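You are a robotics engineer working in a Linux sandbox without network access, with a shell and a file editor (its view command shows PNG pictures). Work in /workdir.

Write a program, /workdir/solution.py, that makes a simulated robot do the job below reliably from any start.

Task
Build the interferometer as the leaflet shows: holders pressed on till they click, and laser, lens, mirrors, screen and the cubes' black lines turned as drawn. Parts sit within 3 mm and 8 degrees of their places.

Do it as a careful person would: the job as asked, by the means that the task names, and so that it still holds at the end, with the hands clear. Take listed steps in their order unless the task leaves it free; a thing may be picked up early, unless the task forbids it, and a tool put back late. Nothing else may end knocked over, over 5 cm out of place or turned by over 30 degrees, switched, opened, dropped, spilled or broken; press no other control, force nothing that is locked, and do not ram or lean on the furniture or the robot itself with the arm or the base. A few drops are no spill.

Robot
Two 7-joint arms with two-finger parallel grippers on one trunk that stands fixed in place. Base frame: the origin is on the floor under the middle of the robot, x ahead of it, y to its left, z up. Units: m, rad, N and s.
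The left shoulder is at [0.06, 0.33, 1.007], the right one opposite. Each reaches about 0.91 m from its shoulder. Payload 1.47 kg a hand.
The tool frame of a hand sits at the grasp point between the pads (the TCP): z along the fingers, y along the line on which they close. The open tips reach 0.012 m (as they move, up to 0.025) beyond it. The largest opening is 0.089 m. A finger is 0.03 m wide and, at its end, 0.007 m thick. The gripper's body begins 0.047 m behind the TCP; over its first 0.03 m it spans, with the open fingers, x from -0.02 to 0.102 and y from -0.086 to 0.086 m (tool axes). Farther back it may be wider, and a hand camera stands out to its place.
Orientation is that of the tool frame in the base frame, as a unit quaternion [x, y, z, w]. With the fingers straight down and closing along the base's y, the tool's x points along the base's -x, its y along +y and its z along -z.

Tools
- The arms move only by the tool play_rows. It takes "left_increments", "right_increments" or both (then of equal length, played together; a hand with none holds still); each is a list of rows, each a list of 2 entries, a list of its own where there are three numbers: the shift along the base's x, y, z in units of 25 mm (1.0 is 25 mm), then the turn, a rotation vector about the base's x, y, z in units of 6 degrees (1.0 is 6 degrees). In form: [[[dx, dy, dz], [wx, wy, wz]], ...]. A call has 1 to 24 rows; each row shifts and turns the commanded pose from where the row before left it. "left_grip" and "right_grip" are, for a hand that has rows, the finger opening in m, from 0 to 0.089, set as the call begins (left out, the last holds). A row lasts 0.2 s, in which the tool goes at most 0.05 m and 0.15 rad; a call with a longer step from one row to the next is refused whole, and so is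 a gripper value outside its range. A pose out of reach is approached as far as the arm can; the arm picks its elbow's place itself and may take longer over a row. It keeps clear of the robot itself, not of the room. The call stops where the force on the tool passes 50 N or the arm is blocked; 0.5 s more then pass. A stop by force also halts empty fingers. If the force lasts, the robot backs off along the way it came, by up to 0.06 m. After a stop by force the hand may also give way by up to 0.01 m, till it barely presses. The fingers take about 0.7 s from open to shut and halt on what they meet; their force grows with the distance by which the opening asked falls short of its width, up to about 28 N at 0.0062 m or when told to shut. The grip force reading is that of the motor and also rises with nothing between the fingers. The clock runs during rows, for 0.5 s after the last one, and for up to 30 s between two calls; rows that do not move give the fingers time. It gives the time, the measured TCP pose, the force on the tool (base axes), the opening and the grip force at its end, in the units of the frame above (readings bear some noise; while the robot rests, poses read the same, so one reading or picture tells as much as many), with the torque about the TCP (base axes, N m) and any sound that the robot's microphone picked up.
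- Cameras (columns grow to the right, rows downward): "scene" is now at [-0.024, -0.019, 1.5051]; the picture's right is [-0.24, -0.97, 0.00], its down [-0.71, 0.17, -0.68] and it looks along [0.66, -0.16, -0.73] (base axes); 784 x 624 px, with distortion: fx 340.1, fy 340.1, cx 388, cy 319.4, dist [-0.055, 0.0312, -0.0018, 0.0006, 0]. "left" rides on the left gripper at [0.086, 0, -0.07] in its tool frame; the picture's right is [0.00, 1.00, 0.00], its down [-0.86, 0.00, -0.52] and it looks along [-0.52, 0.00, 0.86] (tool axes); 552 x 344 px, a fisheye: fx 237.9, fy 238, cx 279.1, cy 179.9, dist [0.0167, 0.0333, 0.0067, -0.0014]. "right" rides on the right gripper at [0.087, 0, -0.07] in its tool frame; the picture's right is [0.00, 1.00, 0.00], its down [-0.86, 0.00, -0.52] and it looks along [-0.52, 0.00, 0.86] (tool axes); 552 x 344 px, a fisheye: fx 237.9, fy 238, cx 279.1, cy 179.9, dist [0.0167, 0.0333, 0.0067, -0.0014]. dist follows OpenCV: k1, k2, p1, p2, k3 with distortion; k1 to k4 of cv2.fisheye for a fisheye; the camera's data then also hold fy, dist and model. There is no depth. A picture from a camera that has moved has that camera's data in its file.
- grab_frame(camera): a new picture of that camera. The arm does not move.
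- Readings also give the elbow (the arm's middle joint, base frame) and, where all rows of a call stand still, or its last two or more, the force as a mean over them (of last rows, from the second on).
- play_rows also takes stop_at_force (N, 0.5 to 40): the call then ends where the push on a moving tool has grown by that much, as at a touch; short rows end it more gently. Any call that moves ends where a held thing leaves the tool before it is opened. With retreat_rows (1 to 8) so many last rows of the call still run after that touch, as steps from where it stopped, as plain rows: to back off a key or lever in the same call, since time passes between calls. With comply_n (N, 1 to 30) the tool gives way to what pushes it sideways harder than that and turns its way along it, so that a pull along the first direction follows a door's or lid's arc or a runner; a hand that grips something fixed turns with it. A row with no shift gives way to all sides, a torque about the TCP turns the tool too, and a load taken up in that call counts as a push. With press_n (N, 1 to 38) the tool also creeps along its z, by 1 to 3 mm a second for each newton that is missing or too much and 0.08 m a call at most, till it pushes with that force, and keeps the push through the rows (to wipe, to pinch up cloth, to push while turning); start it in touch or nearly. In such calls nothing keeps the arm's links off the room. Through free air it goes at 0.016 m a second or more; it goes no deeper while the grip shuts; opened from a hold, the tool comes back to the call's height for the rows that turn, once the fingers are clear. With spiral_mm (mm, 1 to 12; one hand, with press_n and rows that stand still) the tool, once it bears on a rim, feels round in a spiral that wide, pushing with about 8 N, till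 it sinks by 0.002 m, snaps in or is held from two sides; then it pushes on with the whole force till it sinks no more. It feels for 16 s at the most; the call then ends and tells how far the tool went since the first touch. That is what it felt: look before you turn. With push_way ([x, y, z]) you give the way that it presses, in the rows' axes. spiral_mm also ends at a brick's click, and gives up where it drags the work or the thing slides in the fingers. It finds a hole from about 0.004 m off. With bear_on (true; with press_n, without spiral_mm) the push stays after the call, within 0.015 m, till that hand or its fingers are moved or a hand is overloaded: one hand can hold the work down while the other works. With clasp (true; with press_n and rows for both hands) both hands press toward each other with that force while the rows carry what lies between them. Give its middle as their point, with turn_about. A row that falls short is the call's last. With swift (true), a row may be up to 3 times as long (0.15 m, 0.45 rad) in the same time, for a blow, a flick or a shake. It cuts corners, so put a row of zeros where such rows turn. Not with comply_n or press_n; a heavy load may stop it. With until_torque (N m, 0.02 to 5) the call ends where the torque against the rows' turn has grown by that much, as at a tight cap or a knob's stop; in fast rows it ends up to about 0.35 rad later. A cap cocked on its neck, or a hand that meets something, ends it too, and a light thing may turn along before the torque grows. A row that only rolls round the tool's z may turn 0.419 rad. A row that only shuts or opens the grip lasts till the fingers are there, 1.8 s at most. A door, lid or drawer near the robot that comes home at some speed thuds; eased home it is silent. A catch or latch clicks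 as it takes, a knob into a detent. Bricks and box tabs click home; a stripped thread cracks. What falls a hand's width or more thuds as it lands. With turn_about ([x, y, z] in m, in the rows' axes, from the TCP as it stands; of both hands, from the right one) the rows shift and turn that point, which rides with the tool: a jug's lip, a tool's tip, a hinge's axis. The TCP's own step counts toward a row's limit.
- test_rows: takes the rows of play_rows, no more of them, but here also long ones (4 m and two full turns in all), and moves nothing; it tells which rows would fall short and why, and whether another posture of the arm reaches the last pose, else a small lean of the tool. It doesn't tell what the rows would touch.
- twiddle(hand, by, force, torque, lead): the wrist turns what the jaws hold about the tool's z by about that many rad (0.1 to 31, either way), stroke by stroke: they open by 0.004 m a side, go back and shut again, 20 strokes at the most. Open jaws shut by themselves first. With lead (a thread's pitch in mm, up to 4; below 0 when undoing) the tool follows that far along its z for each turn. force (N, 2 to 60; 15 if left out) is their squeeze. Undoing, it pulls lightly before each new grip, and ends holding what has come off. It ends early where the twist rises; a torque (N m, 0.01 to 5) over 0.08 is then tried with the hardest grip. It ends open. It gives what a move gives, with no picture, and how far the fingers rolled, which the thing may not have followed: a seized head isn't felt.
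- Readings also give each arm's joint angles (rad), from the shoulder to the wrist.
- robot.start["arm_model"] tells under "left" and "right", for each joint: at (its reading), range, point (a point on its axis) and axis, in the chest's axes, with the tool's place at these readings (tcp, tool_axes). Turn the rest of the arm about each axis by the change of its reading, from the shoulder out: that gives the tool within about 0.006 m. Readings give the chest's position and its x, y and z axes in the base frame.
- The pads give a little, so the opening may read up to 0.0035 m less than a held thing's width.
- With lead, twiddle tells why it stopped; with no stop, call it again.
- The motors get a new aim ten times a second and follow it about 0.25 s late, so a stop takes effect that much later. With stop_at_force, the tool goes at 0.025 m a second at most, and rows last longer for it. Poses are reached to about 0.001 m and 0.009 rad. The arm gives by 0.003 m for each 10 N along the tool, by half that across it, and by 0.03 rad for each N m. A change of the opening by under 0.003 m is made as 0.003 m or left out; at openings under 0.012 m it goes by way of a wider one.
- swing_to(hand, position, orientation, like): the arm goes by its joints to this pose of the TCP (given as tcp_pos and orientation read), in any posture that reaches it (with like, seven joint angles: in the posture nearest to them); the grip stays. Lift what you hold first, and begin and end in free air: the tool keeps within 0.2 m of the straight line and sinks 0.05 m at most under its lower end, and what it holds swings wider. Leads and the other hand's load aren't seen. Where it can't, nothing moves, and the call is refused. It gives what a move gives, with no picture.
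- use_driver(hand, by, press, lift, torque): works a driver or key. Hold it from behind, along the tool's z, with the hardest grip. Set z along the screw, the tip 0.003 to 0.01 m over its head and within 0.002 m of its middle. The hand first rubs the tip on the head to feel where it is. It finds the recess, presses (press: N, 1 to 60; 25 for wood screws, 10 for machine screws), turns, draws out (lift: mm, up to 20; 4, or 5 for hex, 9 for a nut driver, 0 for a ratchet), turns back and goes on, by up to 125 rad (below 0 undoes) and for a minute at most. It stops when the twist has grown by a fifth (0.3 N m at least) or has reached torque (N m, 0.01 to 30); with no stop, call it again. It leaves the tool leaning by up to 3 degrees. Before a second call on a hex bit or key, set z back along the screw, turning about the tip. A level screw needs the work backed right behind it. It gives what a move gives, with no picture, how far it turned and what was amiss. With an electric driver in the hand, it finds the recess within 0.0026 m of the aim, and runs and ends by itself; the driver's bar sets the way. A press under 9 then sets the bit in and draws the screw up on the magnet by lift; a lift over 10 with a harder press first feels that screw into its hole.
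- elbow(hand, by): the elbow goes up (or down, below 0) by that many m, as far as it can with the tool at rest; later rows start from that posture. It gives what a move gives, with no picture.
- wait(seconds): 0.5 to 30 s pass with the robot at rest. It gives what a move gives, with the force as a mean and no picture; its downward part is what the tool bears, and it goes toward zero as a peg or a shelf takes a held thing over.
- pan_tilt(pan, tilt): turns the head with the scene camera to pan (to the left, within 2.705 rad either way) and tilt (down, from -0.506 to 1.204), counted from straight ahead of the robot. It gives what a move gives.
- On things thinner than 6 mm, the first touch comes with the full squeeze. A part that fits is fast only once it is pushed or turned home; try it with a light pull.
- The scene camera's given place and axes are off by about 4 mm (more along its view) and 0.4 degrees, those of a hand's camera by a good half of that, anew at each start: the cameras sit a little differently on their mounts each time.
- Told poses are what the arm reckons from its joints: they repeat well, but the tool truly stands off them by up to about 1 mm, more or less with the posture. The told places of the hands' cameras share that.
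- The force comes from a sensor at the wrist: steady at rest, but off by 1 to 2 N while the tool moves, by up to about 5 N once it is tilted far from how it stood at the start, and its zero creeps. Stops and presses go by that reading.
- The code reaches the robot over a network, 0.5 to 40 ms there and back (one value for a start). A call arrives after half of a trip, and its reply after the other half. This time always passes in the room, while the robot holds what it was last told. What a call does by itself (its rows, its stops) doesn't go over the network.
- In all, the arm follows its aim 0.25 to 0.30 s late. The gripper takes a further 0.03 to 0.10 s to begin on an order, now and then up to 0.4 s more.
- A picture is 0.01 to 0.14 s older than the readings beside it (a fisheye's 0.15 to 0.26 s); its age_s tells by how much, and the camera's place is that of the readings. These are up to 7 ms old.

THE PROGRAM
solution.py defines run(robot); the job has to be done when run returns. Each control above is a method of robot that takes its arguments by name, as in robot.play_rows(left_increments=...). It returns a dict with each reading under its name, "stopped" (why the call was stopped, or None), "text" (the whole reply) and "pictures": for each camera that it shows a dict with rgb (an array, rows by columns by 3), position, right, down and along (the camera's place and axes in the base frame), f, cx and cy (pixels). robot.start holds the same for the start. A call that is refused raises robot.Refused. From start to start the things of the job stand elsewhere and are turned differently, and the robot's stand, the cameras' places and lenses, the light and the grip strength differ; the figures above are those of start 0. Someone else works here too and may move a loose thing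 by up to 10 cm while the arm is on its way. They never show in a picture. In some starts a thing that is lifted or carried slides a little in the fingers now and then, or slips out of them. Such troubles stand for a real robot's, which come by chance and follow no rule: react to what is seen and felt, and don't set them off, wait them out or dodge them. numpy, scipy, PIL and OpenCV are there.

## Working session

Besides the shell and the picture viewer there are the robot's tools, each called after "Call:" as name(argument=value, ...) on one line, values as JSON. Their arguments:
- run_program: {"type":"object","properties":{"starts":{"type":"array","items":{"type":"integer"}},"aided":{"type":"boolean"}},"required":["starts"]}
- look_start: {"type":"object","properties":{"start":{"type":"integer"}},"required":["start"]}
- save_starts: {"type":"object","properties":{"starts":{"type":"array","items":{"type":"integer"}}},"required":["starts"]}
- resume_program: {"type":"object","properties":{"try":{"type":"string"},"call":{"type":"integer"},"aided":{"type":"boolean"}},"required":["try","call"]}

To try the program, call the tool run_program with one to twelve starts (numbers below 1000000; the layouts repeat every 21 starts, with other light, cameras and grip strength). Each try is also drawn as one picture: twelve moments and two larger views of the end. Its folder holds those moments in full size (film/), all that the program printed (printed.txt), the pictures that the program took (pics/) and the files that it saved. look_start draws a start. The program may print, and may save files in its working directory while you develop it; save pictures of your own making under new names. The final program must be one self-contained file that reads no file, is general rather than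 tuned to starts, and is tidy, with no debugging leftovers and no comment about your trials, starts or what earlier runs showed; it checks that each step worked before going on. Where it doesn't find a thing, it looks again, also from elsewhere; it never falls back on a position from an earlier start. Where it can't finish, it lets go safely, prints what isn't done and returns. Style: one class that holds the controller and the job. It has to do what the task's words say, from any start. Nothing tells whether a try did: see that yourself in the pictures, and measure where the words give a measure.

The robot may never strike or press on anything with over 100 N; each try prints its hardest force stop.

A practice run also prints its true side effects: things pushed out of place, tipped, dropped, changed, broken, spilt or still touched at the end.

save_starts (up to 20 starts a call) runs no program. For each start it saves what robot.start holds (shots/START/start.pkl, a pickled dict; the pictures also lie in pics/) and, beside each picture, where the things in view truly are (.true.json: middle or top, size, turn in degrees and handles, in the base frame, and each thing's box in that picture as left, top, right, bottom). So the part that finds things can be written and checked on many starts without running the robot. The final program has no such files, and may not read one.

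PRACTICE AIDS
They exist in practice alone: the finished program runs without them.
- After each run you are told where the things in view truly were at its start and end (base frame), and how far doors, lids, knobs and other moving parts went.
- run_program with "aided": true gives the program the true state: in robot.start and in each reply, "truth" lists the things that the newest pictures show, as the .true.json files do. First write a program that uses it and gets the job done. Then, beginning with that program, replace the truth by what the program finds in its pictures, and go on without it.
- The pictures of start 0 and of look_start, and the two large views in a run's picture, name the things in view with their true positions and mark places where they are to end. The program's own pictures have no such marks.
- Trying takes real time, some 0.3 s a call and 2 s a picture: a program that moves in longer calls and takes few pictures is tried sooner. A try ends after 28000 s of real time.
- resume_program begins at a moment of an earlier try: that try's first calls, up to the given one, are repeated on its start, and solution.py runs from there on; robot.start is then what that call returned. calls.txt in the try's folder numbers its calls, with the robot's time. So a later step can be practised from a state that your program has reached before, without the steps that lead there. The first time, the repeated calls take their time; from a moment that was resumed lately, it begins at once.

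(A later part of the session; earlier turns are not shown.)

View /workdir/v/f125.png

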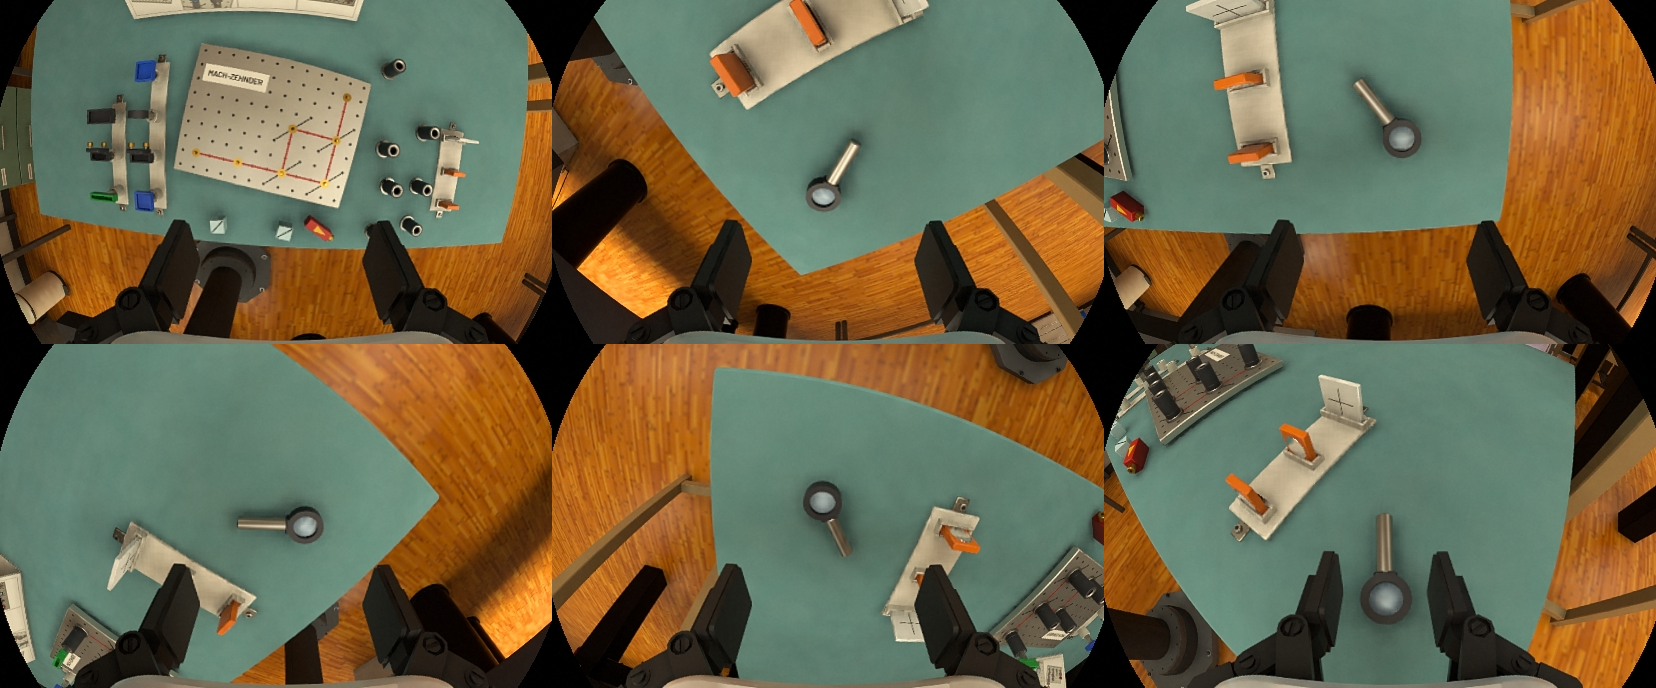

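```bash
cd /workdir && for s in 123 126 127; do grep -h "NUDGE beam" runs/042_start$s/log.txt | head -4; done; grep -h "NUDGE screen" runs/042_start*/log.txt; for s in 126 127; do sed -n '/== beam splitter cube@second/,/NUDGE beam 1/p' runs/042_start$s/log.txt | grep -v "board (" | cut -c1-130; done
```

```text
NUDGE beam 0 True looks 1 off [-0.6 2.1] pre [-0.2 0.4 0.4] F [0.1 0.1 0.1] closing [-1 0]
NUDGE beam 1 True looks 1 off [-0.4 1.4] pre [-0.1 2.0 0.3] F [-0.2 -0.1 0.0] closing [-1 0]
NUDGE beam 2 True looks 1 off [-0.2 0.9] pre [0.0 1.0 0.1] F [-0.8 0.2 2.6] closing [-1 0]
NUDGE beam 3 True looks 1 off [-0.8 0.9] pre [-0.7 0.3 0.4] F [-0.1 0.2 0.5] closing [-1 0]
NUDGE beam 0 True looks 1 off [-0.6 -2.2] pre [-0.0 -1.0 1.0] F [0.2 0.0 0.5] closing [1 -0]
NUDGE beam 1 True looks 1 off [-0.1 -2.1] pre [0.2 -0.7 0.6] F [-0.3 -0.1 0.1] closing [1 -0]
NUDGE beam 2 True looks 1 off [-0.7 -1.8] pre [-0.8 -1.5 0.2] F [0.0 0.0 0.0] closing [1 -0]
NUDGE beam 3 True looks 1 off [-0.1 -1.6] pre [-0.4 -1.3 0.4] F [-0.3 0.3 0.3] closing [1 -0]
NUDGE beam 0 True looks 1 off [0.2 -2.7] pre [-0.2 -0.3 1.7] F [0.4 0.1 0.5] closing [1 -0]
NUDGE beam 1 True looks 1 off [0.2 -2.0] pre [-0.2 -1.8 0.1] F [-0.4 -0.1 1.6] closing [1 -0]
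NUDGE beam 2 True looks 1 off [0.3 -1.9] pre [0.2 -1.5 0.2] F [0.0 0.0 0.1] closing [1 -0]
NUDGE beam 3 True looks 1 off [-0.1 -1.8] pre [0.1 -1.9 0.7] F [0.0 -0.6 1.6] closing [1 -0]
NUDGE screen 0 True looks 1 off [-0.6 1.0] pre [-0.6 0.4 1.1] F [0.4 -0.5 -0.4] closing [-1 0]
NUDGE screen 1 True looks 1 off [0.1 0.9] pre [0.2 0.1 2.1] F [0.1 0.2 -0.4] closing [-1 0]
NUDGE screen 0 False looks 5 off [0.7 -1.2] pre [0.0 0.1 2.2] F [-0.1 0.5 -0.2] closing [1 -0]
NUDGE screen 0 True looks 1 off [0.6 -1.4] pre [-0.2 -1.0 1.5] F [0.4 0.2 -0.2] closing [1 -0]
NUDGE screen 0 True looks 1 off [0.4 0.3] pre [0.5 -0.4 1.1] F [0.0 0.0 0.1] closing [1 -0]
NUDGE screen 1 True looks 1 off [1.0 -0.2] pre [0.3 0.3 2.7] F [-0.0 0.1 -0.1] closing [1 -0]
NUDGE screen 0 True looks 1 off [0.1 -0.9] pre [-0.2 -0.3 0.9] F [-0.3 0.2 -0.1] closing [1 -0]
NUDGE screen 1 False looks 5 off [-0.2 -0.0] pre [-0.2 0.0 1.9] F [-0.3 -0.3 -0.4] closing [1 -0]
NUDGE screen 0 True looks 1 off [-0.2 -0.2] pre [-0.7 -0.0 0.4] F [0.2 -0.1 0.3] closing [1 -0]
NUDGE screen 0 True looks 1 off [-0.1 0.5] pre [0.0 -0.0 1.7] F [0.2 0.2 0.0] closing [-1 0]
NUDGE screen 1 True looks 1 off [-0.0 0.5] pre [-0.0 0.2 2.5] F [0.2 0.2 -0.2] closing [-1 0]
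NUDGE screen 0 True looks 1 off [0.6 -2.0] pre [0.8 0.1 2.2] F [-0.1 0.1 0.2] closing [1 -0]
NUDGE screen 1 False looks 5 off [-0.7 0.3] pre [0.0 0.1 2.2] F [0.0 -0.1 -0.7] closing [1 -0]
NUDGE screen 0 True looks 1 off [0.8 -0.4] pre [0.5 -0.2 0.9] F [0.2 -0.2 0.4] closing [1 -0]
NUDGE screen 0 True looks 1 off [0.4 -1.3] pre [0.1 -0.4 -3.0] F [-0.1 -0.1 -0.1] closing [1 -0]
NUDGE screen 1 True looks 1 off [0.2 -1.3] pre [-0.4 0.2 1.9] F [0.2 -0.3 -0.1] closing [1 -0]
NUDGE screen 0 False looks 5 off [0.3 -0.8] pre [-0.4 -0.1 1.1] F [0.1 0.1 0.1] closing [1 -0]
NUDGE screen 0 True looks 1 off [0.5 -1.2] pre [0.1 -0.2 1.5] F [-0.1 0.0 0.1] closing [1 -0]
NUDGE screen 0 True looks 1 off [-0.1 -0.2] pre [0.2 0.3 1.5] F [-0.3 0.1 -0.1] closing [1 -0]
NUDGE screen 1 True looks 1 off [0.3 -0.3] pre [-0.3 -0.1 1.8] F [-0.2 0.1 -0.2] closing [1 -0]
== beam splitter cube@second cube
- approach
  #273 t493 24 [546.4 -115.7 862.4] e [-62.3 210.2 -24.4] F [-0.4 -0.6 -0.2] M [0.11 -0.05 -0.01] w39.2  Q [19 17 6 114 -3 46 21] 
  #274 t495 5 [547.2 -116.2 807.8] e [0.3 0.3 -54.8] F [-0.2 -0.2 0.1] M [0.04 -0.02 -0.01] w39.2  Q [19 23 5 116 -4 39 22]    
  #275 look 45
    locate beam splitter cube 0.65 (0.4 -0.2 -0.2 | 0.1 0.0 0.3)
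    plan lean 2 width 25.0 cost 0.5 
- take
  #276 t497 8 [546.9 -116.6 773.1] e [-0.1 -0.3 -34.8] F [-0.1 -0.6 0.0] M [0.10 0.01 0.00] w39.2 T Q [19 27 5 117 -5 34 22]    
  #277 t499 3 [546.9 -116.5 773.3] e [0.2 0.5 0.2] F [-0.5 -0.3 0.4] M [0.09 -0.01 0.00] w24.8  Q [19 27 5 116 -5 35 22]    
- carry
  #278 t503 20 [681.9 -329.4 893.2] e [135.2 -212.4 120.1] F [-0.3 -0.6 -0.6] M [0.10 -0.02 0.00] w24.8  Q [2 31 -2 87 1 59 3]    
  #279 look 46
    grip change [0.0 -0.4 0.1] contact [-0.3 0.2 5.1]
    locate cube table 0.70 (-0.1 0.9 0.0 | -0.1 0.0 0.6)
- insert
  #280 t506 7 [682.0 -328.3 867.8] e [0.1 0.9 -25.6] F [-0.3 -0.6 -0.5] M [0.11 -0.05 -0.01] w24.8 T Q [2 32 -2 90 1 55 3]    
  #281 t507 5 [681.3 -328.6 858.6] e [-0.8 -0.0 -9.0] F [-0.2 -0.7 0.2] M [0.11 0.00 0.00] w24.8 T Q [2 33 -2 90 1 54 3] stopped i
- centre
  #282 t508 4 [683.7 -329.0 858.8] e [2.4 -0.4 0.2] F [-3.1 -0.7 1.4] M [0.09 0.10 -0.01] w24.8  Q [2 34 -2 89 1 55 3]    
  #283 t510 4 [683.3 -329.0 858.9] e [-0.4 0.1 0.2] F [-1.4 -0.7 0.5] M [0.09 0.03 -0.01] w24.8  Q [2 33 -2 90 1 54 3]    
  #284 t511 4 [683.2 -328.9 859.0] e [0.1 0.1 0.1] F [-0.6 -0.5 0.0] M [0.09 0.01 -0.01] w24.8  Q [2 33 -2 90 1 54 3]    
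  #285 t512 4 [682.8 -329.2 858.9] e [-0.1 -0.2 -0.0] F [-0.3 -0.8 -0.1] M [0.13 0.00 0.00] w24.8  Q [2 34 -2 89 1 54 3]    
- release
  #286 t514 3 [682.8 -329.2 858.9] e [0.1 -0.1 0.0] F [-0.3 -0.4 0.2] M [0.08 -0.02 -0.01] w38.8  Q [2 34 -2 89 1 54 3]    
  #287 t516 6 [682.4 -328.9 887.5] e [-0.3 0.2 28.6] F [-0.3 -0.6 -0.1] M [0.10 -0.03 0.00] w38.8  Q [2 32 -2 88 1 58 3]    
  #288 look 47
- check
    locate beam splitter cube 0.78 (-0.6 -1.9 0.3 | 0.2 0.0 -0.8)
    locate beam splitter cube 0.78 (-0.6 -2.2 -0.0 | 0.1 0.0 -0.8)
NUDGE beam 0 True looks 1 off [-0.6 -2.2] pre [-0.0 -1.0 1.0] F [0.2 0.0 0.5] closing [1 -0]
  #289 t518 8 [681.4 -329.4 887.0] e [-1.1 -0.4 -0.5] F [-0.5 -0.6 0.3] M [0.10 -0.04 -0.01] w38.8  Q [2 31 -2 88 1 58 3]    
- take
  #290 t520 8 [681.6 -329.1 852.9] e [0.2 0.1 -34.2] F [-0.2 -0.5 0.3] M [0.09 -0.01 0.00] w38.8 T Q [2 34 -2 90 1 54 3]    
  #291 t521 3 [681.6 -329.1 852.9] e [0.1 -0.2 0.3] F [-0.4 -0.3 0.3] M [0.06 -0.01 0.00] w24.8  Q [2 34 -2 90 1 54 3]    
- centre
  #292 t523 4 [683.5 -329.9 853.6] e [2.0 -1.0 1.0] F [-1.7 0.5 1.3] M [0.12 0.05 -0.01] w24.8  Q [1 34 -2 89 1 54 2]    
  #293 t524 4 [683.4 -329.9 853.6] e [-0.3 -0.1 0.4] F [-0.7 -0.4 0.2] M [0.12 0.00 0.00] w24.8  Q [1 34 -2 89 1 54 3]    
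  #294 t525 4 [682.4 -329.4 853.4] e [-0.8 0.2 -0.2] F [-0.4 -0.4 0.0] M [0.07 -0.03 0.00] w24.8  Q [2 34 -2 90 1 54 3]    
  #295 t527 4 [682.4 -329.4 853.3] e [-0.3 -0.0 -0.2] F [-0.4 -0.5 0.0] M [0.10 -0.03 0.00] w24.8  Q [2 34 -2 90 1 54 3]    
  #296 t528 4 [683.1 -329.8 853.5] e [0.4 -0.4 0.1] F [-0.6 -0.3 0.4] M [0.11 -0.03 0.00] w24.8  Q [1 34 -2 90 1 54 3]    
- release
  #297 t529 3 [683.3 -329.3 853.3] e [0.3 0.3 -0.3] F [-0.5 -0.5 0.2] M [0.09 -0.05 0.00] w38.8  Q [2 34 -2 89 1 54 3]    
  #298 t531 6 [683.2 -329.2 888.0] e [0.2 0.4 34.4] F [-0.4 -0.7 0.0] M [0.13 -0.03 -0.01] w38.8  Q [2 32 -2 87 1 58 3]    
  #299 look 48
- check
    locate beam splitter cube 0.75 (-0.1 -1.9 0.1 | 0.3 0.0 -0.6)
    locate beam splitter cube 0.75 (-0.1 -2.1 -0.1 | 0.1 0.0 -0.7)
NUDGE beam 1 True looks 1 off [-0.1 -2.1] pre [0.2 -0.7 0.6] F [-0.3 -0.1 0.1] closing [1 -0]
== beam splitter cube@second cube
- approach
  #355 t765 21 [549.5 -100.0 808.3] e [-98.2 174.9 -83.4] F [0.3 -0.6 1.0] M [0.06 0.04 0.02] w39.2  Q [0 27 26 114 -17 41 2]    
  #356 look 76
    locate beam splitter cube 0.66 (0.2 -0.3 -0.1 | 0.0 -0.0 -0.5)
    plan lean 2 width 25.0 cost 0.3 
- take
  #357 t767 8 [549.0 -100.0 773.3] e [-0.6 -0.3 -35.0] F [0.2 -0.7 0.9] M [0.08 0.03 0.02] w39.2 T Q [1 31 26 114 -21 37 5]    
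  #358 t769 3 [550.3 -100.3 773.7] e [0.7 -0.6 0.1] F [0.7 -0.5 1.7] M [0.09 0.03 0.01] w24.8  Q [1 31 26 114 -21 37 5]    
- carry
  #359 t773 20 [726.2 -271.2 894.4] e [176.6 -171.5 120.8] F [-0.1 -0.4 0.4] M [0.04 -0.02 0.02] w24.8  Q [-5 43 16 70 -12 67 13] 
  #360 look 77
    grip change [0.0 0.3 -0.4] contact [-0.2 -0.1 0.8]
    locate cube table 0.75 (0.1 1.8 -0.5 | -0.1 0.0 0.1)
- insert
  #361 t776 8 [725.5 -271.9 862.8] e [-0.4 -0.7 -31.4] F [0.0 -0.7 0.5] M [0.08 0.00 0.01] w24.8 T Q [-5 45 15 72 -12 63 14]    
  #362 t777 5 [726.4 -271.7 855.8] e [0.9 0.1 -7.2] F [0.2 -0.5 1.1] M [0.08 0.03 0.02] w24.8 T Q [-5 45 15 72 -12 62 14] stopped 
  #363 t778 3 [725.5 -271.5 855.7] e [-0.9 0.2 -0.1] F [0.7 -0.4 6.1] M [0.08 -0.03 0.02] w24.8  Q [-5 44 15 74 -12 61 14]    
- centre
  #364 t780 4 [724.5 -271.4 855.7] e [-0.5 0.4 4.9] F [0.6 -0.8 1.5] M [0.06 0.00 0.02] w24.8  Q [-5 44 15 73 -12 62 14]    
  #365 t781 4 [725.9 -271.0 855.5] e [0.6 0.3 -0.2] F [0.0 -0.8 0.9] M [0.09 -0.01 0.02] w24.8  Q [-4 45 15 72 -12 62 15]    
- release
  #366 t782 3 [725.9 -271.0 855.4] e [-0.1 0.1 -0.2] F [0.0 -0.6 0.9] M [0.08 0.00 0.02] w38.8  Q [-4 45 15 72 -12 62 15]    
  #367 t784 6 [726.0 -270.4 887.5] e [-0.0 0.7 31.9] F [-0.1 -0.6 0.6] M [0.07 -0.01 0.02] w38.8  Q [-4 43 15 70 -12 66 14]    
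  #368 look 78
- check
    locate beam splitter cube 0.67 (0.1 -2.9 -0.6 | 0.3 0.0 -0.9)
    locate beam splitter cube 0.66 (0.2 -2.7 -0.1 | 0.1 -0.0 -1.0)
NUDGE beam 0 True looks 1 off [0.2 -2.7] pre [-0.2 -0.3 1.7] F [0.4 0.1 0.5] closing [1 -0]
  #369 t786 8 [723.8 -271.4 888.3] e [-2.2 -0.7 0.6] F [0.2 -0.5 0.9] M [0.06 0.02 0.01] w38.8  Q [-5 43 15 71 -11 66 14]    
- take
  #370 t788 8 [723.7 -271.0 852.7] e [-0.2 0.3 -35.4] F [-0.1 -0.8 0.7] M [0.10 -0.02 0.02] w38.8 T Q [-5 44 14 74 -12 61 15]    
  #371 t790 3 [723.7 -271.0 852.7] e [-0.3 0.2 -0.5] F [-0.1 -0.6 0.8] M [0.09 -0.03 0.02] w25.2  Q [-5 44 14 74 -12 61 15]    
- centre
  #372 t791 4 [725.7 -271.2 853.0] e [1.7 -0.0 -0.2] F [-2.2 -0.2 1.8] M [0.06 0.11 0.01] w25.2  Q [-5 45 15 72 -12 62 14]    
  #373 t793 4 [725.7 -271.1 853.2] e [-0.4 0.1 0.4] F [-0.4 -0.1 1.0] M [0.07 0.01 0.01] w25.2  Q [-4 45 14 72 -12 62 14]    
  #374 t794 4 [724.6 -270.8 852.9] e [-0.7 0.3 -0.2] F [0.1 -0.1 2.5] M [0.07 -0.02 0.02] w25.2  Q [-4 45 14 73 -12 62 14]    
- release
  #375 t795 3 [724.6 -270.9 852.9] e [-0.2 0.1 -0.0] F [0.0 -0.4 0.9] M [0.04 0.00 0.02] w38.8  Q [-4 45 14 73 -12 62 14]    
  #376 t797 6 [724.9 -271.5 887.7] e [0.1 -0.5 34.8] F [-0.2 -0.5 0.6] M [0.06 -0.03 0.02] w38.8  Q [-4 43 15 70 -12 66 13]    
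  #377 look 79
- check
    locate beam splitter cube 0.72 (0.3 -2.1 -0.5 | 0.2 -0.1 0.6)
    locate beam splitter cube 0.71 (0.2 -2.0 -0.2 | 0.1 -0.0 0.6)
NUDGE beam 1 True looks 1 off [0.2 -2.0] pre [-0.2 -1.8 0.1] F [-0.4 -0.1 1.6] closing [1 -0]
```

```bash
cd /workdir && for s in 120 121 123 126 127; do echo "--- $s"; sed -n '/== cube table@second/,/== cube table@first/p' runs/042_start$s/log.txt | sed -n '/- insert/,$p' | grep -v "board (" | cut -c1-125; done
```

```text
--- 120
- insert
  #214 t430 8 [674.0 -361.3 867.9] e [0.9 -0.9 -32.0] F [0.1 -0.1 -0.2] M [-0.03 0.00 0.02] w32.9 T Q [-41 39 37 92 6 54 -91]
  #215 t431 2 [674.1 -361.3 868.2] e [0.2 -0.3 -0.1] F [0.1 -0.1 -0.2] M [-0.04 0.00 0.02] w32.9  Q [-41 39 37 92 6 54 -91]  
  #216 t434 10 [674.2 -360.9 832.5] e [0.2 0.1 -35.9] F [-0.2 -0.2 0.8] M [-0.02 -0.02 0.01] w32.9 T Q [-40 42 36 94 6 50 -92
- centre
  #217 t435 4 [674.2 -360.9 832.5] e [0.0 0.0 0.0] F [-0.2 -0.2 0.6] M [-0.04 -0.01 0.00] w32.9  Q [-40 42 36 94 6 50 -92]   
- release
  #218 t437 3 [674.0 -360.6 832.5] e [-0.0 0.2 0.0] F [0.2 -0.1 0.5] M [-0.04 0.02 0.03] w47.4  Q [-40 42 36 93 6 50 -92]    
  #219 t438 7 [673.5 -360.7 872.5] e [-0.5 0.1 40.0] F [-0.1 -0.3 0.0] M [0.02 -0.02 0.01] w47.4  Q [-41 39 37 92 7 55 -91]  
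  #220 look 45
- check
    locate cube table 0.76 (-0.1 0.2 -1.1 | -0.0 0.1 -0.1)
== cube table@first cube
--- 121
- insert
  #204 t384 8 [669.8 -391.3 868.4] e [0.0 -0.1 -31.1] F [-0.6 0.8 -0.2] M [-0.17 -0.06 -0.02] w32.9 T Q [-37 38 31 89 5 59 -9
  #205 t385 10 [669.9 -391.1 861.1] e [0.2 0.1 -7.4] F [-0.6 0.7 -0.1] M [-0.18 -0.06 -0.01] w32.9 T Q [-37 39 31 89 5 58 -94
  #206 t387 3 [668.5 -391.4 856.6] e [-1.4 -0.3 -4.5] F [0.9 1.0 0.2] M [-0.18 -0.05 0.00] w32.9  Q [-37 38 31 90 5 56 -95]  
  #207 t389 8 [669.6 -391.4 832.7] e [1.2 -0.4 -23.4] F [-0.4 0.6 0.4] M [-0.12 -0.01 0.01] w32.9 T Q [-36 41 30 91 4 54 -95]
- centre
  #208 t390 4 [669.7 -391.1 832.8] e [0.1 0.3 0.1] F [-0.5 0.8 0.4] M [-0.17 -0.03 0.00] w32.9  Q [-36 40 30 91 4 54 -95]    
- release
  #209 t391 3 [669.7 -391.1 832.8] e [0.0 -0.0 0.0] F [-0.1 0.9 0.4] M [-0.17 0.01 0.01] w47.1  Q [-36 40 30 91 4 54 -95]    
  #210 t393 7 [669.2 -390.5 871.5] e [-0.5 0.6 38.8] F [0.0 0.8 0.2] M [-0.15 0.01 0.01] w47.1  Q [-36 37 31 89 5 58 -94]    
  #211 look 36
- check
    locate cube table 0.72 (-0.5 -0.4 -1.4 | -0.0 0.1 -0.3)
== cube table@first cube
--- 123
- insert
  #218 t450 8 [700.8 -307.1 869.4] e [-0.2 -0.6 -30.8] F [1.7 -0.9 0.4] M [0.02 0.21 0.14] w32.9 T Q [-39 48 44 83 2 58 -90] 
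  #219 t452 10 [700.6 -307.1 863.6] e [-0.2 0.1 -5.7] F [1.5 -0.7 0.4] M [0.02 0.24 0.14] w32.9 T Q [-39 48 43 83 2 57 -90] s
  #220 t453 3 [700.0 -306.8 858.7] e [-0.6 0.3 -4.9] F [2.4 -0.9 0.4] M [0.05 0.13 0.11] w32.9  Q [-39 48 43 84 2 56 -90]    
  #221 t454 8 [700.7 -306.7 842.9] e [1.6 0.4 -15.7] F [2.1 -1.1 0.5] M [0.05 0.16 0.12] w32.9 T Q [-38 50 43 84 2 55 -91] st
  #222 t455 3 [700.1 -307.6 839.1] e [-0.6 -0.9 -3.8] F [5.2 -0.6 1.1] M [0.05 -0.02 0.10] w32.9  Q [-39 50 43 85 2 54 -92]  
  #223 t456 4 [700.5 -307.5 835.2] e [1.3 -0.7 -2.7] F [4.5 -0.8 0.9] M [0.03 0.04 0.12] w32.9 T Q [-39 51 43 85 2 54 -92] st
- centre
  #224 t458 4 [700.8 -307.1 835.3] e [0.3 0.4 0.1] F [5.0 -0.6 1.1] M [0.06 -0.02 0.10] w32.9  Q [-38 50 43 85 2 53 -91]    
  #225 t459 4 [700.9 -307.2 835.3] e [0.1 0.0 0.0] F [4.6 -1.2 1.0] M [0.04 -0.03 0.11] w32.9  Q [-38 50 43 85 1 54 -91]    
  #226 t461 4 [700.8 -307.0 835.0] e [-0.4 0.1 -0.3] F [2.2 -1.2 1.3] M [0.06 0.02 0.12] w32.9  Q [-38 51 43 84 1 54 -91]    
  #227 t462 4 [701.1 -307.0 835.0] e [-0.1 0.2 -0.2] F [2.3 -1.0 0.5] M [0.00 0.03 0.12] w32.9  Q [-38 51 43 84 1 55 -91]    
  #228 t463 4 [701.2 -307.1 835.0] e [-0.2 0.1 -0.1] F [2.3 -1.0 0.9] M [0.01 0.05 0.11] w32.9  Q [-38 51 43 84 1 55 -91]    
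  #229 t465 4 [701.0 -307.3 835.0] e [-0.4 -0.1 -0.1] F [2.1 0.5 1.2] M [0.09 0.11 0.11] w32.9  Q [-38 51 43 84 1 54 -91]    
- release
  #230 t466 3 [701.0 -307.3 835.0] e [-0.3 0.0 -0.1] F [1.5 -1.0 1.1] M [0.04 0.20 0.12] w47.4  Q [-38 51 43 84 1 54 -91]    
  #231 t468 7 [701.6 -307.6 872.2] e [0.3 -0.3 37.1] F [1.3 -0.9 0.8] M [0.05 0.17 0.10] w47.4  Q [-39 48 43 83 3 58 -90]    
  #232 look 44
- check
    locate cube table 0.79 (-0.7 0.9 -1.5 | 0.0 0.2 -0.5)
== cube table@first cube
--- 126
- insert
  #202 t374 8 [683.8 -337.3 868.4] e [0.4 -0.3 -31.0] F [-0.1 0.8 0.6] M [-0.19 0.02 -0.02] w32.8 T Q [-37 44 37 84 6 61 -98]
  #203 t374 10 [684.4 -337.1 866.1] e [0.5 0.3 -2.5] F [-0.2 0.7 0.6] M [-0.17 0.00 -0.03] w32.8 T Q [-37 44 37 84 6 61 -98] 
  #204 t376 3 [682.7 -338.5 863.4] e [-1.7 -1.4 -2.7] F [-1.2 -0.4 3.9] M [-0.19 0.06 -0.02] w32.8  Q [-37 44 37 84 6 61 -98]
  #205 t377 9 [682.4 -337.9 863.4] e [-0.5 -0.8 2.3] F [0.0 -0.5 1.7] M [-0.13 -0.01 -0.03] w32.8 T Q [-37 44 37 85 6 61 -98]
  #206 t378 3 [682.0 -338.6 859.0] e [-0.4 -0.7 -4.4] F [2.0 -1.5 1.5] M [-0.33 -0.15 -0.07] w32.8  Q [-38 44 37 85 6 60 -98]
  #207 t379 8 [682.3 -338.2 854.7] e [1.4 -0.1 -3.7] F [2.8 0.0 -1.4] M [-0.27 -0.11 -0.03] w32.8 T Q [-37 45 37 85 6 60 -98]
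  #208 t380 3 [682.1 -338.2 854.4] e [-0.2 0.0 -0.3] F [1.3 -0.9 6.1] M [-0.27 -0.06 -0.03] w32.8  Q [-38 45 37 85 6 59 -98] 
  #209 t381 3 [681.8 -337.5 850.9] e [0.6 0.8 1.2] F [3.8 0.1 6.6] M [-0.21 -0.12 -0.03] w32.8  Q [-38 45 37 86 6 58 -99]    
  #210 t382 3 [681.2 -337.7 845.6] e [1.3 0.9 0.9] F [4.4 0.8 5.5] M [-0.27 -0.25 -0.07] w32.8  Q [-38 45 37 87 6 57 -99]    
  #211 t383 3 [681.2 -337.7 840.4] e [2.2 1.0 0.7] F [6.5 0.5 5.0] M [-0.23 -0.39 -0.10] w32.8  Q [-38 45 37 87 6 56 -100]   
- centre
  #212 t385 5 [682.5 -337.6 840.6] e [4.3 1.1 5.9] F [-1.1 0.0 -1.2] M [-0.27 -0.04 -0.03] w32.8  Q [-37 46 37 85 6 58 -99]  
  #213 t386 4 [682.3 -337.6 841.9] e [-1.0 -0.0 1.4] F [1.7 -0.4 1.4] M [-0.26 -0.08 -0.04] w32.8  Q [-37 46 37 85 6 58 -99] 
  #214 t388 4 [682.4 -337.5 842.5] e [0.3 0.4 1.2] F [0.6 0.4 0.7] M [-0.20 0.06 0.01] w32.8  Q [-37 46 37 85 6 59 -99]    
  #215 t389 4 [682.4 -337.6 842.3] e [-0.3 0.2 0.1] F [0.5 0.5 0.6] M [-0.17 0.01 -0.02] w32.8  Q [-37 46 37 85 6 59 -99]    
  #216 t390 4 [682.7 -337.7 842.2] e [0.0 0.1 0.1] F [-2.4 1.7 1.3] M [-0.16 0.12 0.01] w32.8  Q [-37 46 37 85 6 59 -99]    
  #217 t392 4 [682.6 -337.7 842.1] e [-0.2 0.2 0.0] F [-0.2 1.2 0.7] M [-0.17 0.10 0.02] w32.8  Q [-37 46 37 85 6 59 -99]    
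- release
  #218 t393 3 [681.9 -337.5 842.0] e [-0.4 0.1 -0.1] F [0.1 0.6 1.1] M [-0.14 0.04 0.00] w47.2  Q [-37 46 37 85 6 58 -99]    
  #219 t395 6 [682.3 -338.0 871.4] e [0.0 -0.4 29.2] F [0.3 0.7 1.1] M [-0.15 0.07 0.00] w47.2  Q [-37 44 37 84 6 62 -98]    
  #220 look 35
- check
    locate cube table 0.75 (0.2 1.8 -1.0 | -0.0 0.2 -1.0)
== cube table@first cube
--- 127
- insert
  #246 t488 8 [727.2 -281.3 869.9] e [0.3 0.2 -30.9] F [-0.3 -0.8 0.2] M [0.00 -0.05 -0.02] w32.8 T Q [-39 62 56 69 -11 66 -8
  #247 t489 10 [727.4 -281.3 865.9] e [0.3 -0.1 -3.9] F [0.1 -1.1 0.8] M [0.03 -0.03 0.00] w32.8 T Q [-39 63 56 69 -11 65 -87
  #248 t490 3 [726.9 -281.3 865.8] e [-0.5 0.0 -0.1] F [-0.4 -1.4 6.0] M [0.04 -0.04 -0.01] w32.8  Q [-39 63 56 70 -11 65 -87
  #249 t492 3 [726.3 -281.4 865.8] e [0.4 0.0 4.9] F [1.2 -0.8 11.4] M [0.11 -0.19 -0.01] w32.8  Q [-40 62 56 71 -10 64 -87] 
  #250 t493 3 [727.4 -281.3 864.4] e [3.0 0.3 8.5] F [2.7 -1.0 16.1] M [0.23 -0.28 0.00] w32.8  Q [-40 62 56 72 -10 63 -88]  
  #251 t494 4 [727.2 -281.3 864.4] e [4.1 0.4 13.5] F [-0.4 -1.1 1.2] M [0.06 -0.03 0.00] w32.8  Q [-40 62 56 71 -10 63 -88] 
  #252 look 50
    grip change [0.3 0.0 -0.4] contact [-0.2 0.0 -0.2]
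  #253 t495 2 [726.3 -282.6 869.3] e [-1.1 -1.3 4.9] F [-0.1 -1.1 0.3] M [0.04 -0.02 -0.01] w32.8  Q [-39 62 56 71 -10 64 -87
  #254 t497 10 [726.2 -282.6 863.1] e [-0.4 0.1 -6.4] F [-0.4 -0.9 1.3] M [0.03 0.00 0.00] w32.8 T Q [-39 62 56 71 -10 64 -87
  #255 t498 3 [725.2 -281.3 856.4] e [-1.0 1.3 -6.7] F [1.3 1.2 0.4] M [0.11 -0.09 0.01] w32.8  Q [-40 62 56 72 -10 63 -87]  
  #256 t500 8 [726.2 -281.8 833.4] e [1.5 0.9 -24.7] F [-0.3 0.1 2.0] M [0.10 -0.03 0.00] w32.8 T Q [-39 64 54 71 -11 62 -88]
- centre
  #257 t501 4 [726.7 -281.5 833.5] e [0.5 0.3 0.1] F [-2.0 0.4 1.9] M [0.14 0.09 0.02] w32.8  Q [-38 65 54 71 -11 62 -88]    
  #258 t502 4 [726.5 -281.3 833.6] e [-0.2 -0.0 0.1] F [-0.6 -0.3 1.4] M [0.09 0.01 0.01] w32.8  Q [-38 64 54 71 -11 62 -88] 
- release
  #259 t504 3 [726.7 -281.8 833.5] e [0.4 -0.6 -0.0] F [0.0 -1.3 1.2] M [0.03 -0.01 0.01] w47.2  Q [-38 64 54 71 -11 62 -88] 
  #260 t506 7 [726.8 -281.5 871.1] e [0.5 -0.3 37.5] F [0.2 -0.8 1.0] M [-0.01 0.01 0.02] w47.2  Q [-39 61 55 70 -10 65 -87] 
  #261 look 51
- check
    locate cube table 0.79 (-0.4 0.7 -2.1 | -0.0 -0.0 0.1)
== cube table@first cube
```

```bash
cd /workdir && for s in 120 121 123 126 127; do echo "--- $s"; sed -n '/== holder@second/,/== holder@far/p' runs/042_start$s/log.txt | grep -v "board (\|look\|^- " | sed -n '/plan/,$p' | cut -c1-112,140-260; done
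```

```text
--- 120
    plan lean 8 width 25.0 cost 0.9 
  #60 t164 12 [745.1 -529.0 773.6] e [-0.1 1.4 -54.4] F [0.1 -0.3 0.8] M [0.04 0.03 0.00] w38.9 T Q [-21 57 9 65
  #61 t165 3 [745.1 -529.0 773.5] e [0.2 0.6 -0.1] F [0.0 -0.3 0.7] M [0.04 0.03 0.00] w25.5  Q [-21 57 9 65 -9 
  #62 t169 18 [674.5 -353.2 833.3] e [-70.4 176.4 59.7] F [0.2 -0.1 0.1] M [0.00 0.05 0.00] w25.5  Q [-17 32 17 
    grip change [-0.0 0.5 -0.0] contact [0.3 0.1 -0.4]
  #64 t172 8 [673.8 -354.6 802.2] e [-0.5 -1.2 -31.1] F [0.2 0.1 0.0] M [-0.02 0.04 0.00] w25.5 T Q [-17 36 16 1
  #65 t174 5 [674.7 -354.2 796.6] e [0.7 0.3 -5.6] F [0.1 -0.5 1.0] M [0.03 0.02 0.00] w25.5 T Q [-17 36 16 99 -OUCH   
  #66 t175 3 [674.1 -354.2 796.4] e [-0.6 0.0 -0.2] F [-0.9 -0.2 10.0] M [-0.02 0.14 0.01] w25.5  Q [-16 36 16 1
  #67 t176 3 [673.5 -354.2 793.5] e [0.9 -0.0 3.9] F [-2.9 -0.8 15.4] M [0.04 0.11 -0.01] w25.5  Q [-16 36 16 10
  #68 t177 3 [673.0 -354.2 789.7] e [2.7 -0.1 7.1] F [1.2 -0.8 17.4] M [0.05 0.03 -0.04] w25.5  Q [-16 36 16 101  
  #69 t178 4 [672.9 -354.3 789.6] e [5.1 -0.2 14.0] F [3.5 -1.0 0.5] M [0.16 0.09 0.03] w25.5  Q [-16 36 15 102 
  #70 t179 2 [672.9 -354.2 789.6] e [-0.1 0.0 -0.1] F [3.4 -0.8 0.2] M [-0.02 0.01 -0.12] w25.5  Q [-16 36 15 10
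  #71 t180 2 [672.9 -354.2 789.6] e [0.0 0.1 0.0] F [3.2 -1.1 0.5] M [0.18 0.07 0.09] w25.5  Q [-16 36 15 102 -1
  #72 t182 3 [672.5 -354.0 789.2] e [-0.4 0.2 -0.4] F [0.1 -0.4 0.6] M [0.07 0.03 0.01] w38.9  Q [-16 36 15 102 
  #73 t184 8 [672.1 -353.9 845.8] e [-0.8 0.3 56.2] F [0.1 -0.3 0.3] M [0.04 0.01 0.00] w38.9  Q [-17 30 17 101 
== holder@far mirror
--- 121
    plan lean 0 width 25.0 cost 0.1 
  #46 t110 12 [683.8 -572.9 771.4] e [-0.3 -1.0 -54.2] F [0.3 0.2 0.4] M [-0.04 0.06 0.01] w38.9 T Q [-21 53 0 7
  #47 t111 3 [684.0 -572.7 771.5] e [0.1 -0.2 -0.1] F [0.1 0.0 0.1] M [-0.04 0.02 0.00] w24.4  Q [-21 53 0 71 0 
  #48 t116 21 [669.7 -385.8 830.5] e [-14.2 186.7 58.9] F [-0.1 0.3 -0.3] M [-0.05 -0.01 0.01] w24.4  Q [-18 36 
    grip change [0.0 0.1 -0.0] contact [-0.7 0.1 0.8]
  #50 t119 7 [670.7 -386.1 801.2] e [0.7 -0.4 -29.5] F [0.3 0.2 -0.7] M [-0.03 0.05 0.01] w24.4 T Q [-19 40 17 9
  #51 t120 5 [671.7 -386.2 795.3] e [0.8 -0.3 -5.8] F [-0.3 0.0 0.1] M [0.01 -0.03 0.01] w24.4 T Q [-19 40 17 914 TOUCH   
  #52 t122 3 [670.9 -385.7 794.6] e [-0.8 0.5 -0.7] F [-0.3 -0.7 8.9] M [-0.04 0.07 0.01] w24.4  Q [-19 40 17 91
  #53 t123 3 [670.3 -385.7 792.5] e [0.7 0.4 4.2] F [-2.4 -0.1 14.7] M [-0.03 0.14 0.02] w24.4  Q [-19 40 17 92 
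  #54 t124 3 [670.2 -385.7 790.0] e [2.7 0.3 8.7] F [-0.9 0.5 20.6] M [-0.11 0.12 -0.01] w24.4  Q [-19 40 17 93 
  #55 t125 3 [669.9 -385.5 786.9] e [4.9 0.4 12.6] F [0.5 0.2 0.6] M [-0.07 0.05 -0.02] w24.4  Q [-19 40 16 93 -ed in row 3 (right hand): the force on the tool passed its limit at 50 N (the readings are from after the stop) SNAP  
  #56 t126 3 [669.9 -385.5 786.9] e [0.0 0.0 0.0] F [0.0 0.4 0.0] M [-0.07 0.01 0.01] w38.9  Q [-19 40 16 93 -14
  #57 t129 8 [669.8 -385.4 843.2] e [-0.1 0.1 56.3] F [0.3 -0.3 0.1] M [0.03 0.05 0.01] w38.9  Q [-19 35 17 91 -
== holder@far mirror
--- 123
    plan lean 10 width 25.0 cost 1.3 
  #64 t187 12 [778.8 -446.5 773.9] e [0.8 -0.1 -53.9] F [0.6 -0.5 -0.1] M [0.07 0.08 0.00] w39.2 T Q [-15 59 10 
  #65 t188 3 [778.8 -446.4 773.9] e [-0.2 -0.5 0.2] F [0.5 -0.4 0.2] M [0.08 0.07 0.00] w25.5  Q [-15 59 10 62 -
  #66 t192 17 [701.5 -298.0 833.7] e [-77.5 147.9 60.0] F [0.8 -0.5 -0.3] M [0.06 0.12 0.01] w25.5  Q [-13 36 18
    grip change [-0.0 0.2 -0.0] contact [-0.6 0.1 -0.6]
  #68 t195 8 [701.5 -298.7 802.9] e [0.1 -1.1 -30.6] F [0.7 -0.6 -0.4] M [0.08 0.11 0.01] w25.5 T Q [-12 39 17 9
  #69 t196 5 [702.2 -298.6 797.6] e [0.8 -0.1 -5.3] F [1.3 -0.4 0.9] M [0.07 0.08 0.00] w25.5 T Q [-12 40 17 94 TOUCH   
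  #70 t198 3 [701.7 -298.6 796.8] e [-0.5 0.0 -0.8] F [0.9 -0.2 7.6] M [0.04 0.12 0.00] w25.5  Q [-12 40 17 95 -
  #71 t199 3 [701.4 -298.5 796.6] e [1.2 0.2 6.0] F [-1.6 -1.1 16.2] M [0.06 0.17 0.02] w25.5  Q [-12 39 17 95 -
  #72 t200 3 [700.7 -298.2 794.5] e [2.6 0.5 10.9] F [-1.5 -0.8 21.6] M [0.07 0.14 0.03] w25.5  Q [-12 39 17 96 
  #73 t201 3 [700.6 -298.4 791.4] e [5.0 0.5 14.8] F [0.4 -0.6 25.9] M [0.09 0.17 0.03] w25.5  Q [-12 39 17 97 -
  #74 t202 3 [700.9 -298.4 788.6] e [7.7 0.7 19.0] F [2.2 -0.3 0.3] M [0.08 0.17 -0.08] w25.5  Q [-12 39 16 97 -d in row 3 (right hand): the force on the tool passed its limit at 50 N (the readings are from after the stop) SNAP  
  #75 t204 3 [700.9 -298.4 788.6] e [0.0 0.0 0.0] F [0.7 -0.7 0.4] M [0.09 0.12 0.02] w38.9  Q [-12 39 16 97 -16
  #76 t206 8 [701.2 -298.2 845.6] e [0.3 0.2 57.0] F [0.9 -0.5 0.2] M [0.07 0.13 0.00] w38.9  Q [-13 34 18 96 -1
== holder@far mirror
--- 126
    plan lean 18 width 25.0 cost 2.3 
  #41 t102 12 [813.1 -430.5 774.7] e [0.1 -0.0 -53.6] F [1.1 -0.7 -0.8] M [0.11 0.14 0.04] w38.8 T Q [-14 61 11 
  #42 t103 3 [813.0 -430.6 774.6] e [-0.0 -0.3 0.5] F [1.0 -0.6 -0.7] M [0.09 0.13 0.03] w24.8  Q [-14 61 11 61 
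  #43 t107 17 [681.5 -327.8 834.3] e [-131.5 102.5 60.2] F [0.6 -0.8 -1.2] M [0.12 0.07 0.03] w24.8  Q [1 29 2 1
    grip change [0.1 -0.1 0.0] contact [-0.3 0.1 -0.8]
  #45 t110 8 [681.8 -328.3 803.4] e [0.6 -0.6 -30.6] F [1.1 -0.7 -1.3] M [0.10 0.15 0.01] w24.8 T Q [1 32 1 105 
  #46 t112 5 [682.6 -328.4 798.2] e [0.8 -0.3 -5.0] F [0.8 -0.7 -0.7] M [0.09 0.12 0.03] w24.8 T Q [1 33 1 105 -TOUCH   
  #47 t113 3 [682.3 -328.0 797.7] e [-0.3 0.4 -0.5] F [-0.1 -1.5 7.3] M [0.07 0.15 0.01] w24.8  Q [2 33 0 105 -2
  #48 t114 3 [681.6 -328.0 795.9] e [1.1 0.4 4.7] F [0.2 -2.5 13.2] M [0.06 0.08 0.03] w24.8  Q [2 33 -0 106 -22
  #49 t115 3 [681.4 -328.2 794.6] e [3.1 0.3 10.4] F [-1.8 -2.6 20.4] M [0.04 0.18 0.10] w24.8  Q [2 33 -0 106 -
  #50 t116 3 [681.0 -327.9 789.2] e [4.8 0.9 12.0] F [-0.1 -2.4 21.6] M [0.10 0.13 0.14] w24.4  Q [2 34 -1 106 - 
  #51 t118 5 [681.0 -327.9 789.1] e [7.3 1.1 18.9] F [3.0 -2.1 -0.8] M [0.07 0.18 -0.07] w24.4  Q [2 34 -1 106 -
  #52 t119 3 [679.8 -327.3 789.3] e [-1.2 0.6 0.1] F [0.6 -0.6 -0.5] M [0.09 0.08 0.03] w38.8  Q [2 34 -1 107 -2
  #53 t121 8 [680.3 -327.6 846.1] e [-0.7 0.3 56.9] F [0.8 -1.0 -0.6] M [0.14 0.11 0.03] w38.8  Q [1 27 1 106 -2
== holder@far mirror
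--- 127
    plan lean 8 width 25.0 cost 1.0 
  #44 t105 12 [765.9 -442.8 773.6] e [-0.4 -1.7 -53.9] F [-0.1 0.1 0.1] M [-0.02 -0.02 0.00] w38.4 T Q [-12 58 7
  #45 t107 3 [765.9 -442.8 773.8] e [-0.3 -0.9 0.4] F [-0.4 0.2 0.3] M [-0.03 -0.03 0.00] w25.6  Q [-12 58 7 62 
  #46 t111 17 [726.2 -271.8 833.2] e [-40.0 170.1 59.8] F [0.1 -0.1 -0.4] M [0.01 0.02 0.00] w25.6  Q [-8 43 17 
    grip change [0.0 -0.4 0.0] contact [-0.4 -0.1 0.4]
  #48 t114 8 [726.7 -271.2 802.5] e [0.5 0.2 -30.8] F [0.0 -0.1 -0.3] M [0.02 0.00 0.00] w25.6 T Q [-7 45 16 83 
  #49 t115 2 [725.8 -271.0 803.5] e [-0.8 0.1 0.6] F [0.1 0.2 -0.6] M [-0.02 0.01 0.00] w25.6  Q [-7 45 16 83 -1
  #50 t116 5 [726.8 -271.3 797.8] e [0.7 -0.3 -5.6] F [1.0 0.1 0.4] M [0.00 -0.05 0.01] w25.6 T Q [-8 46 18 83 -TOUCH   
  #51 t117 3 [725.6 -271.0 796.9] e [-1.2 0.3 -0.9] F [0.7 0.3 7.2] M [-0.02 -0.06 0.00] w25.6  Q [-8 46 18 84 -
  #52 t118 3 [726.1 -270.8 796.0] e [1.3 0.7 5.2] F [0.0 0.2 13.9] M [-0.01 -0.06 -0.01] w25.6  Q [-8 45 18 84 -
  #53 t119 3 [725.9 -270.7 794.5] e [3.1 0.9 10.7] F [-1.5 -0.4 21.0] M [-0.04 0.00 0.00] w25.6  Q [-8 45 18 85 
  #54 t120 3 [724.8 -271.0 788.5] e [4.1 0.7 11.7] F [2.5 0.1 20.5] M [-0.02 -0.04 0.02] w25.6  Q [-8 46 17 86 -
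  #55 t122 3 [724.7 -271.0 788.4] e [6.3 0.9 18.6] F [-0.1 -0.6 29.4] M [-0.02 0.12 0.01] w25.6  Q [-8 45 17 86 
  #56 t123 3 [724.7 -271.0 788.3] e [8.0 1.1 25.5] F [-1.2 -0.2 34.1] M [-0.02 0.21 0.00] w25.6  Q [-8 45 17 86 
  #57 t124 3 [724.7 -271.0 788.1] e [9.3 1.3 29.3] F [-1.8 -0.8 37.6] M [0.00 0.26 0.03] w25.6  Q [-8 45 17 86 - 
  #58 t126 7 [724.8 -271.0 788.1] e [10.7 1.4 33.3] F [4.4 1.1 0.0] M [0.00 0.06 -0.02] w25.6  Q [-8 45 17 86 -2
  #59 t127 2 [724.8 -271.0 788.1] e [0.1 0.0 0.0] F [4.4 1.2 -0.1] M [0.01 0.03 0.00] w25.6  Q [-8 45 17 86 -20 
  #60 t128 2 [724.8 -271.0 788.1] e [0.0 0.0 0.0] F [4.3 1.2 -0.1] M [-0.01 0.04 -0.04] w25.6  Q [-8 45 17 86 -2
  #61 t129 3 [724.8 -271.0 788.1] e [0.0 0.0 0.0] F [0.1 0.0 0.3] M [0.00 0.01 0.00] w38.8  Q [-8 45 17 86 -20 4
  #62 t131 8 [724.0 -271.4 845.5] e [-0.8 -0.4 57.4] F [0.0 0.0 0.2] M [0.00 0.00 0.00] w38.8  Q [-9 40 19 85 -1
== holder@far mirror
```

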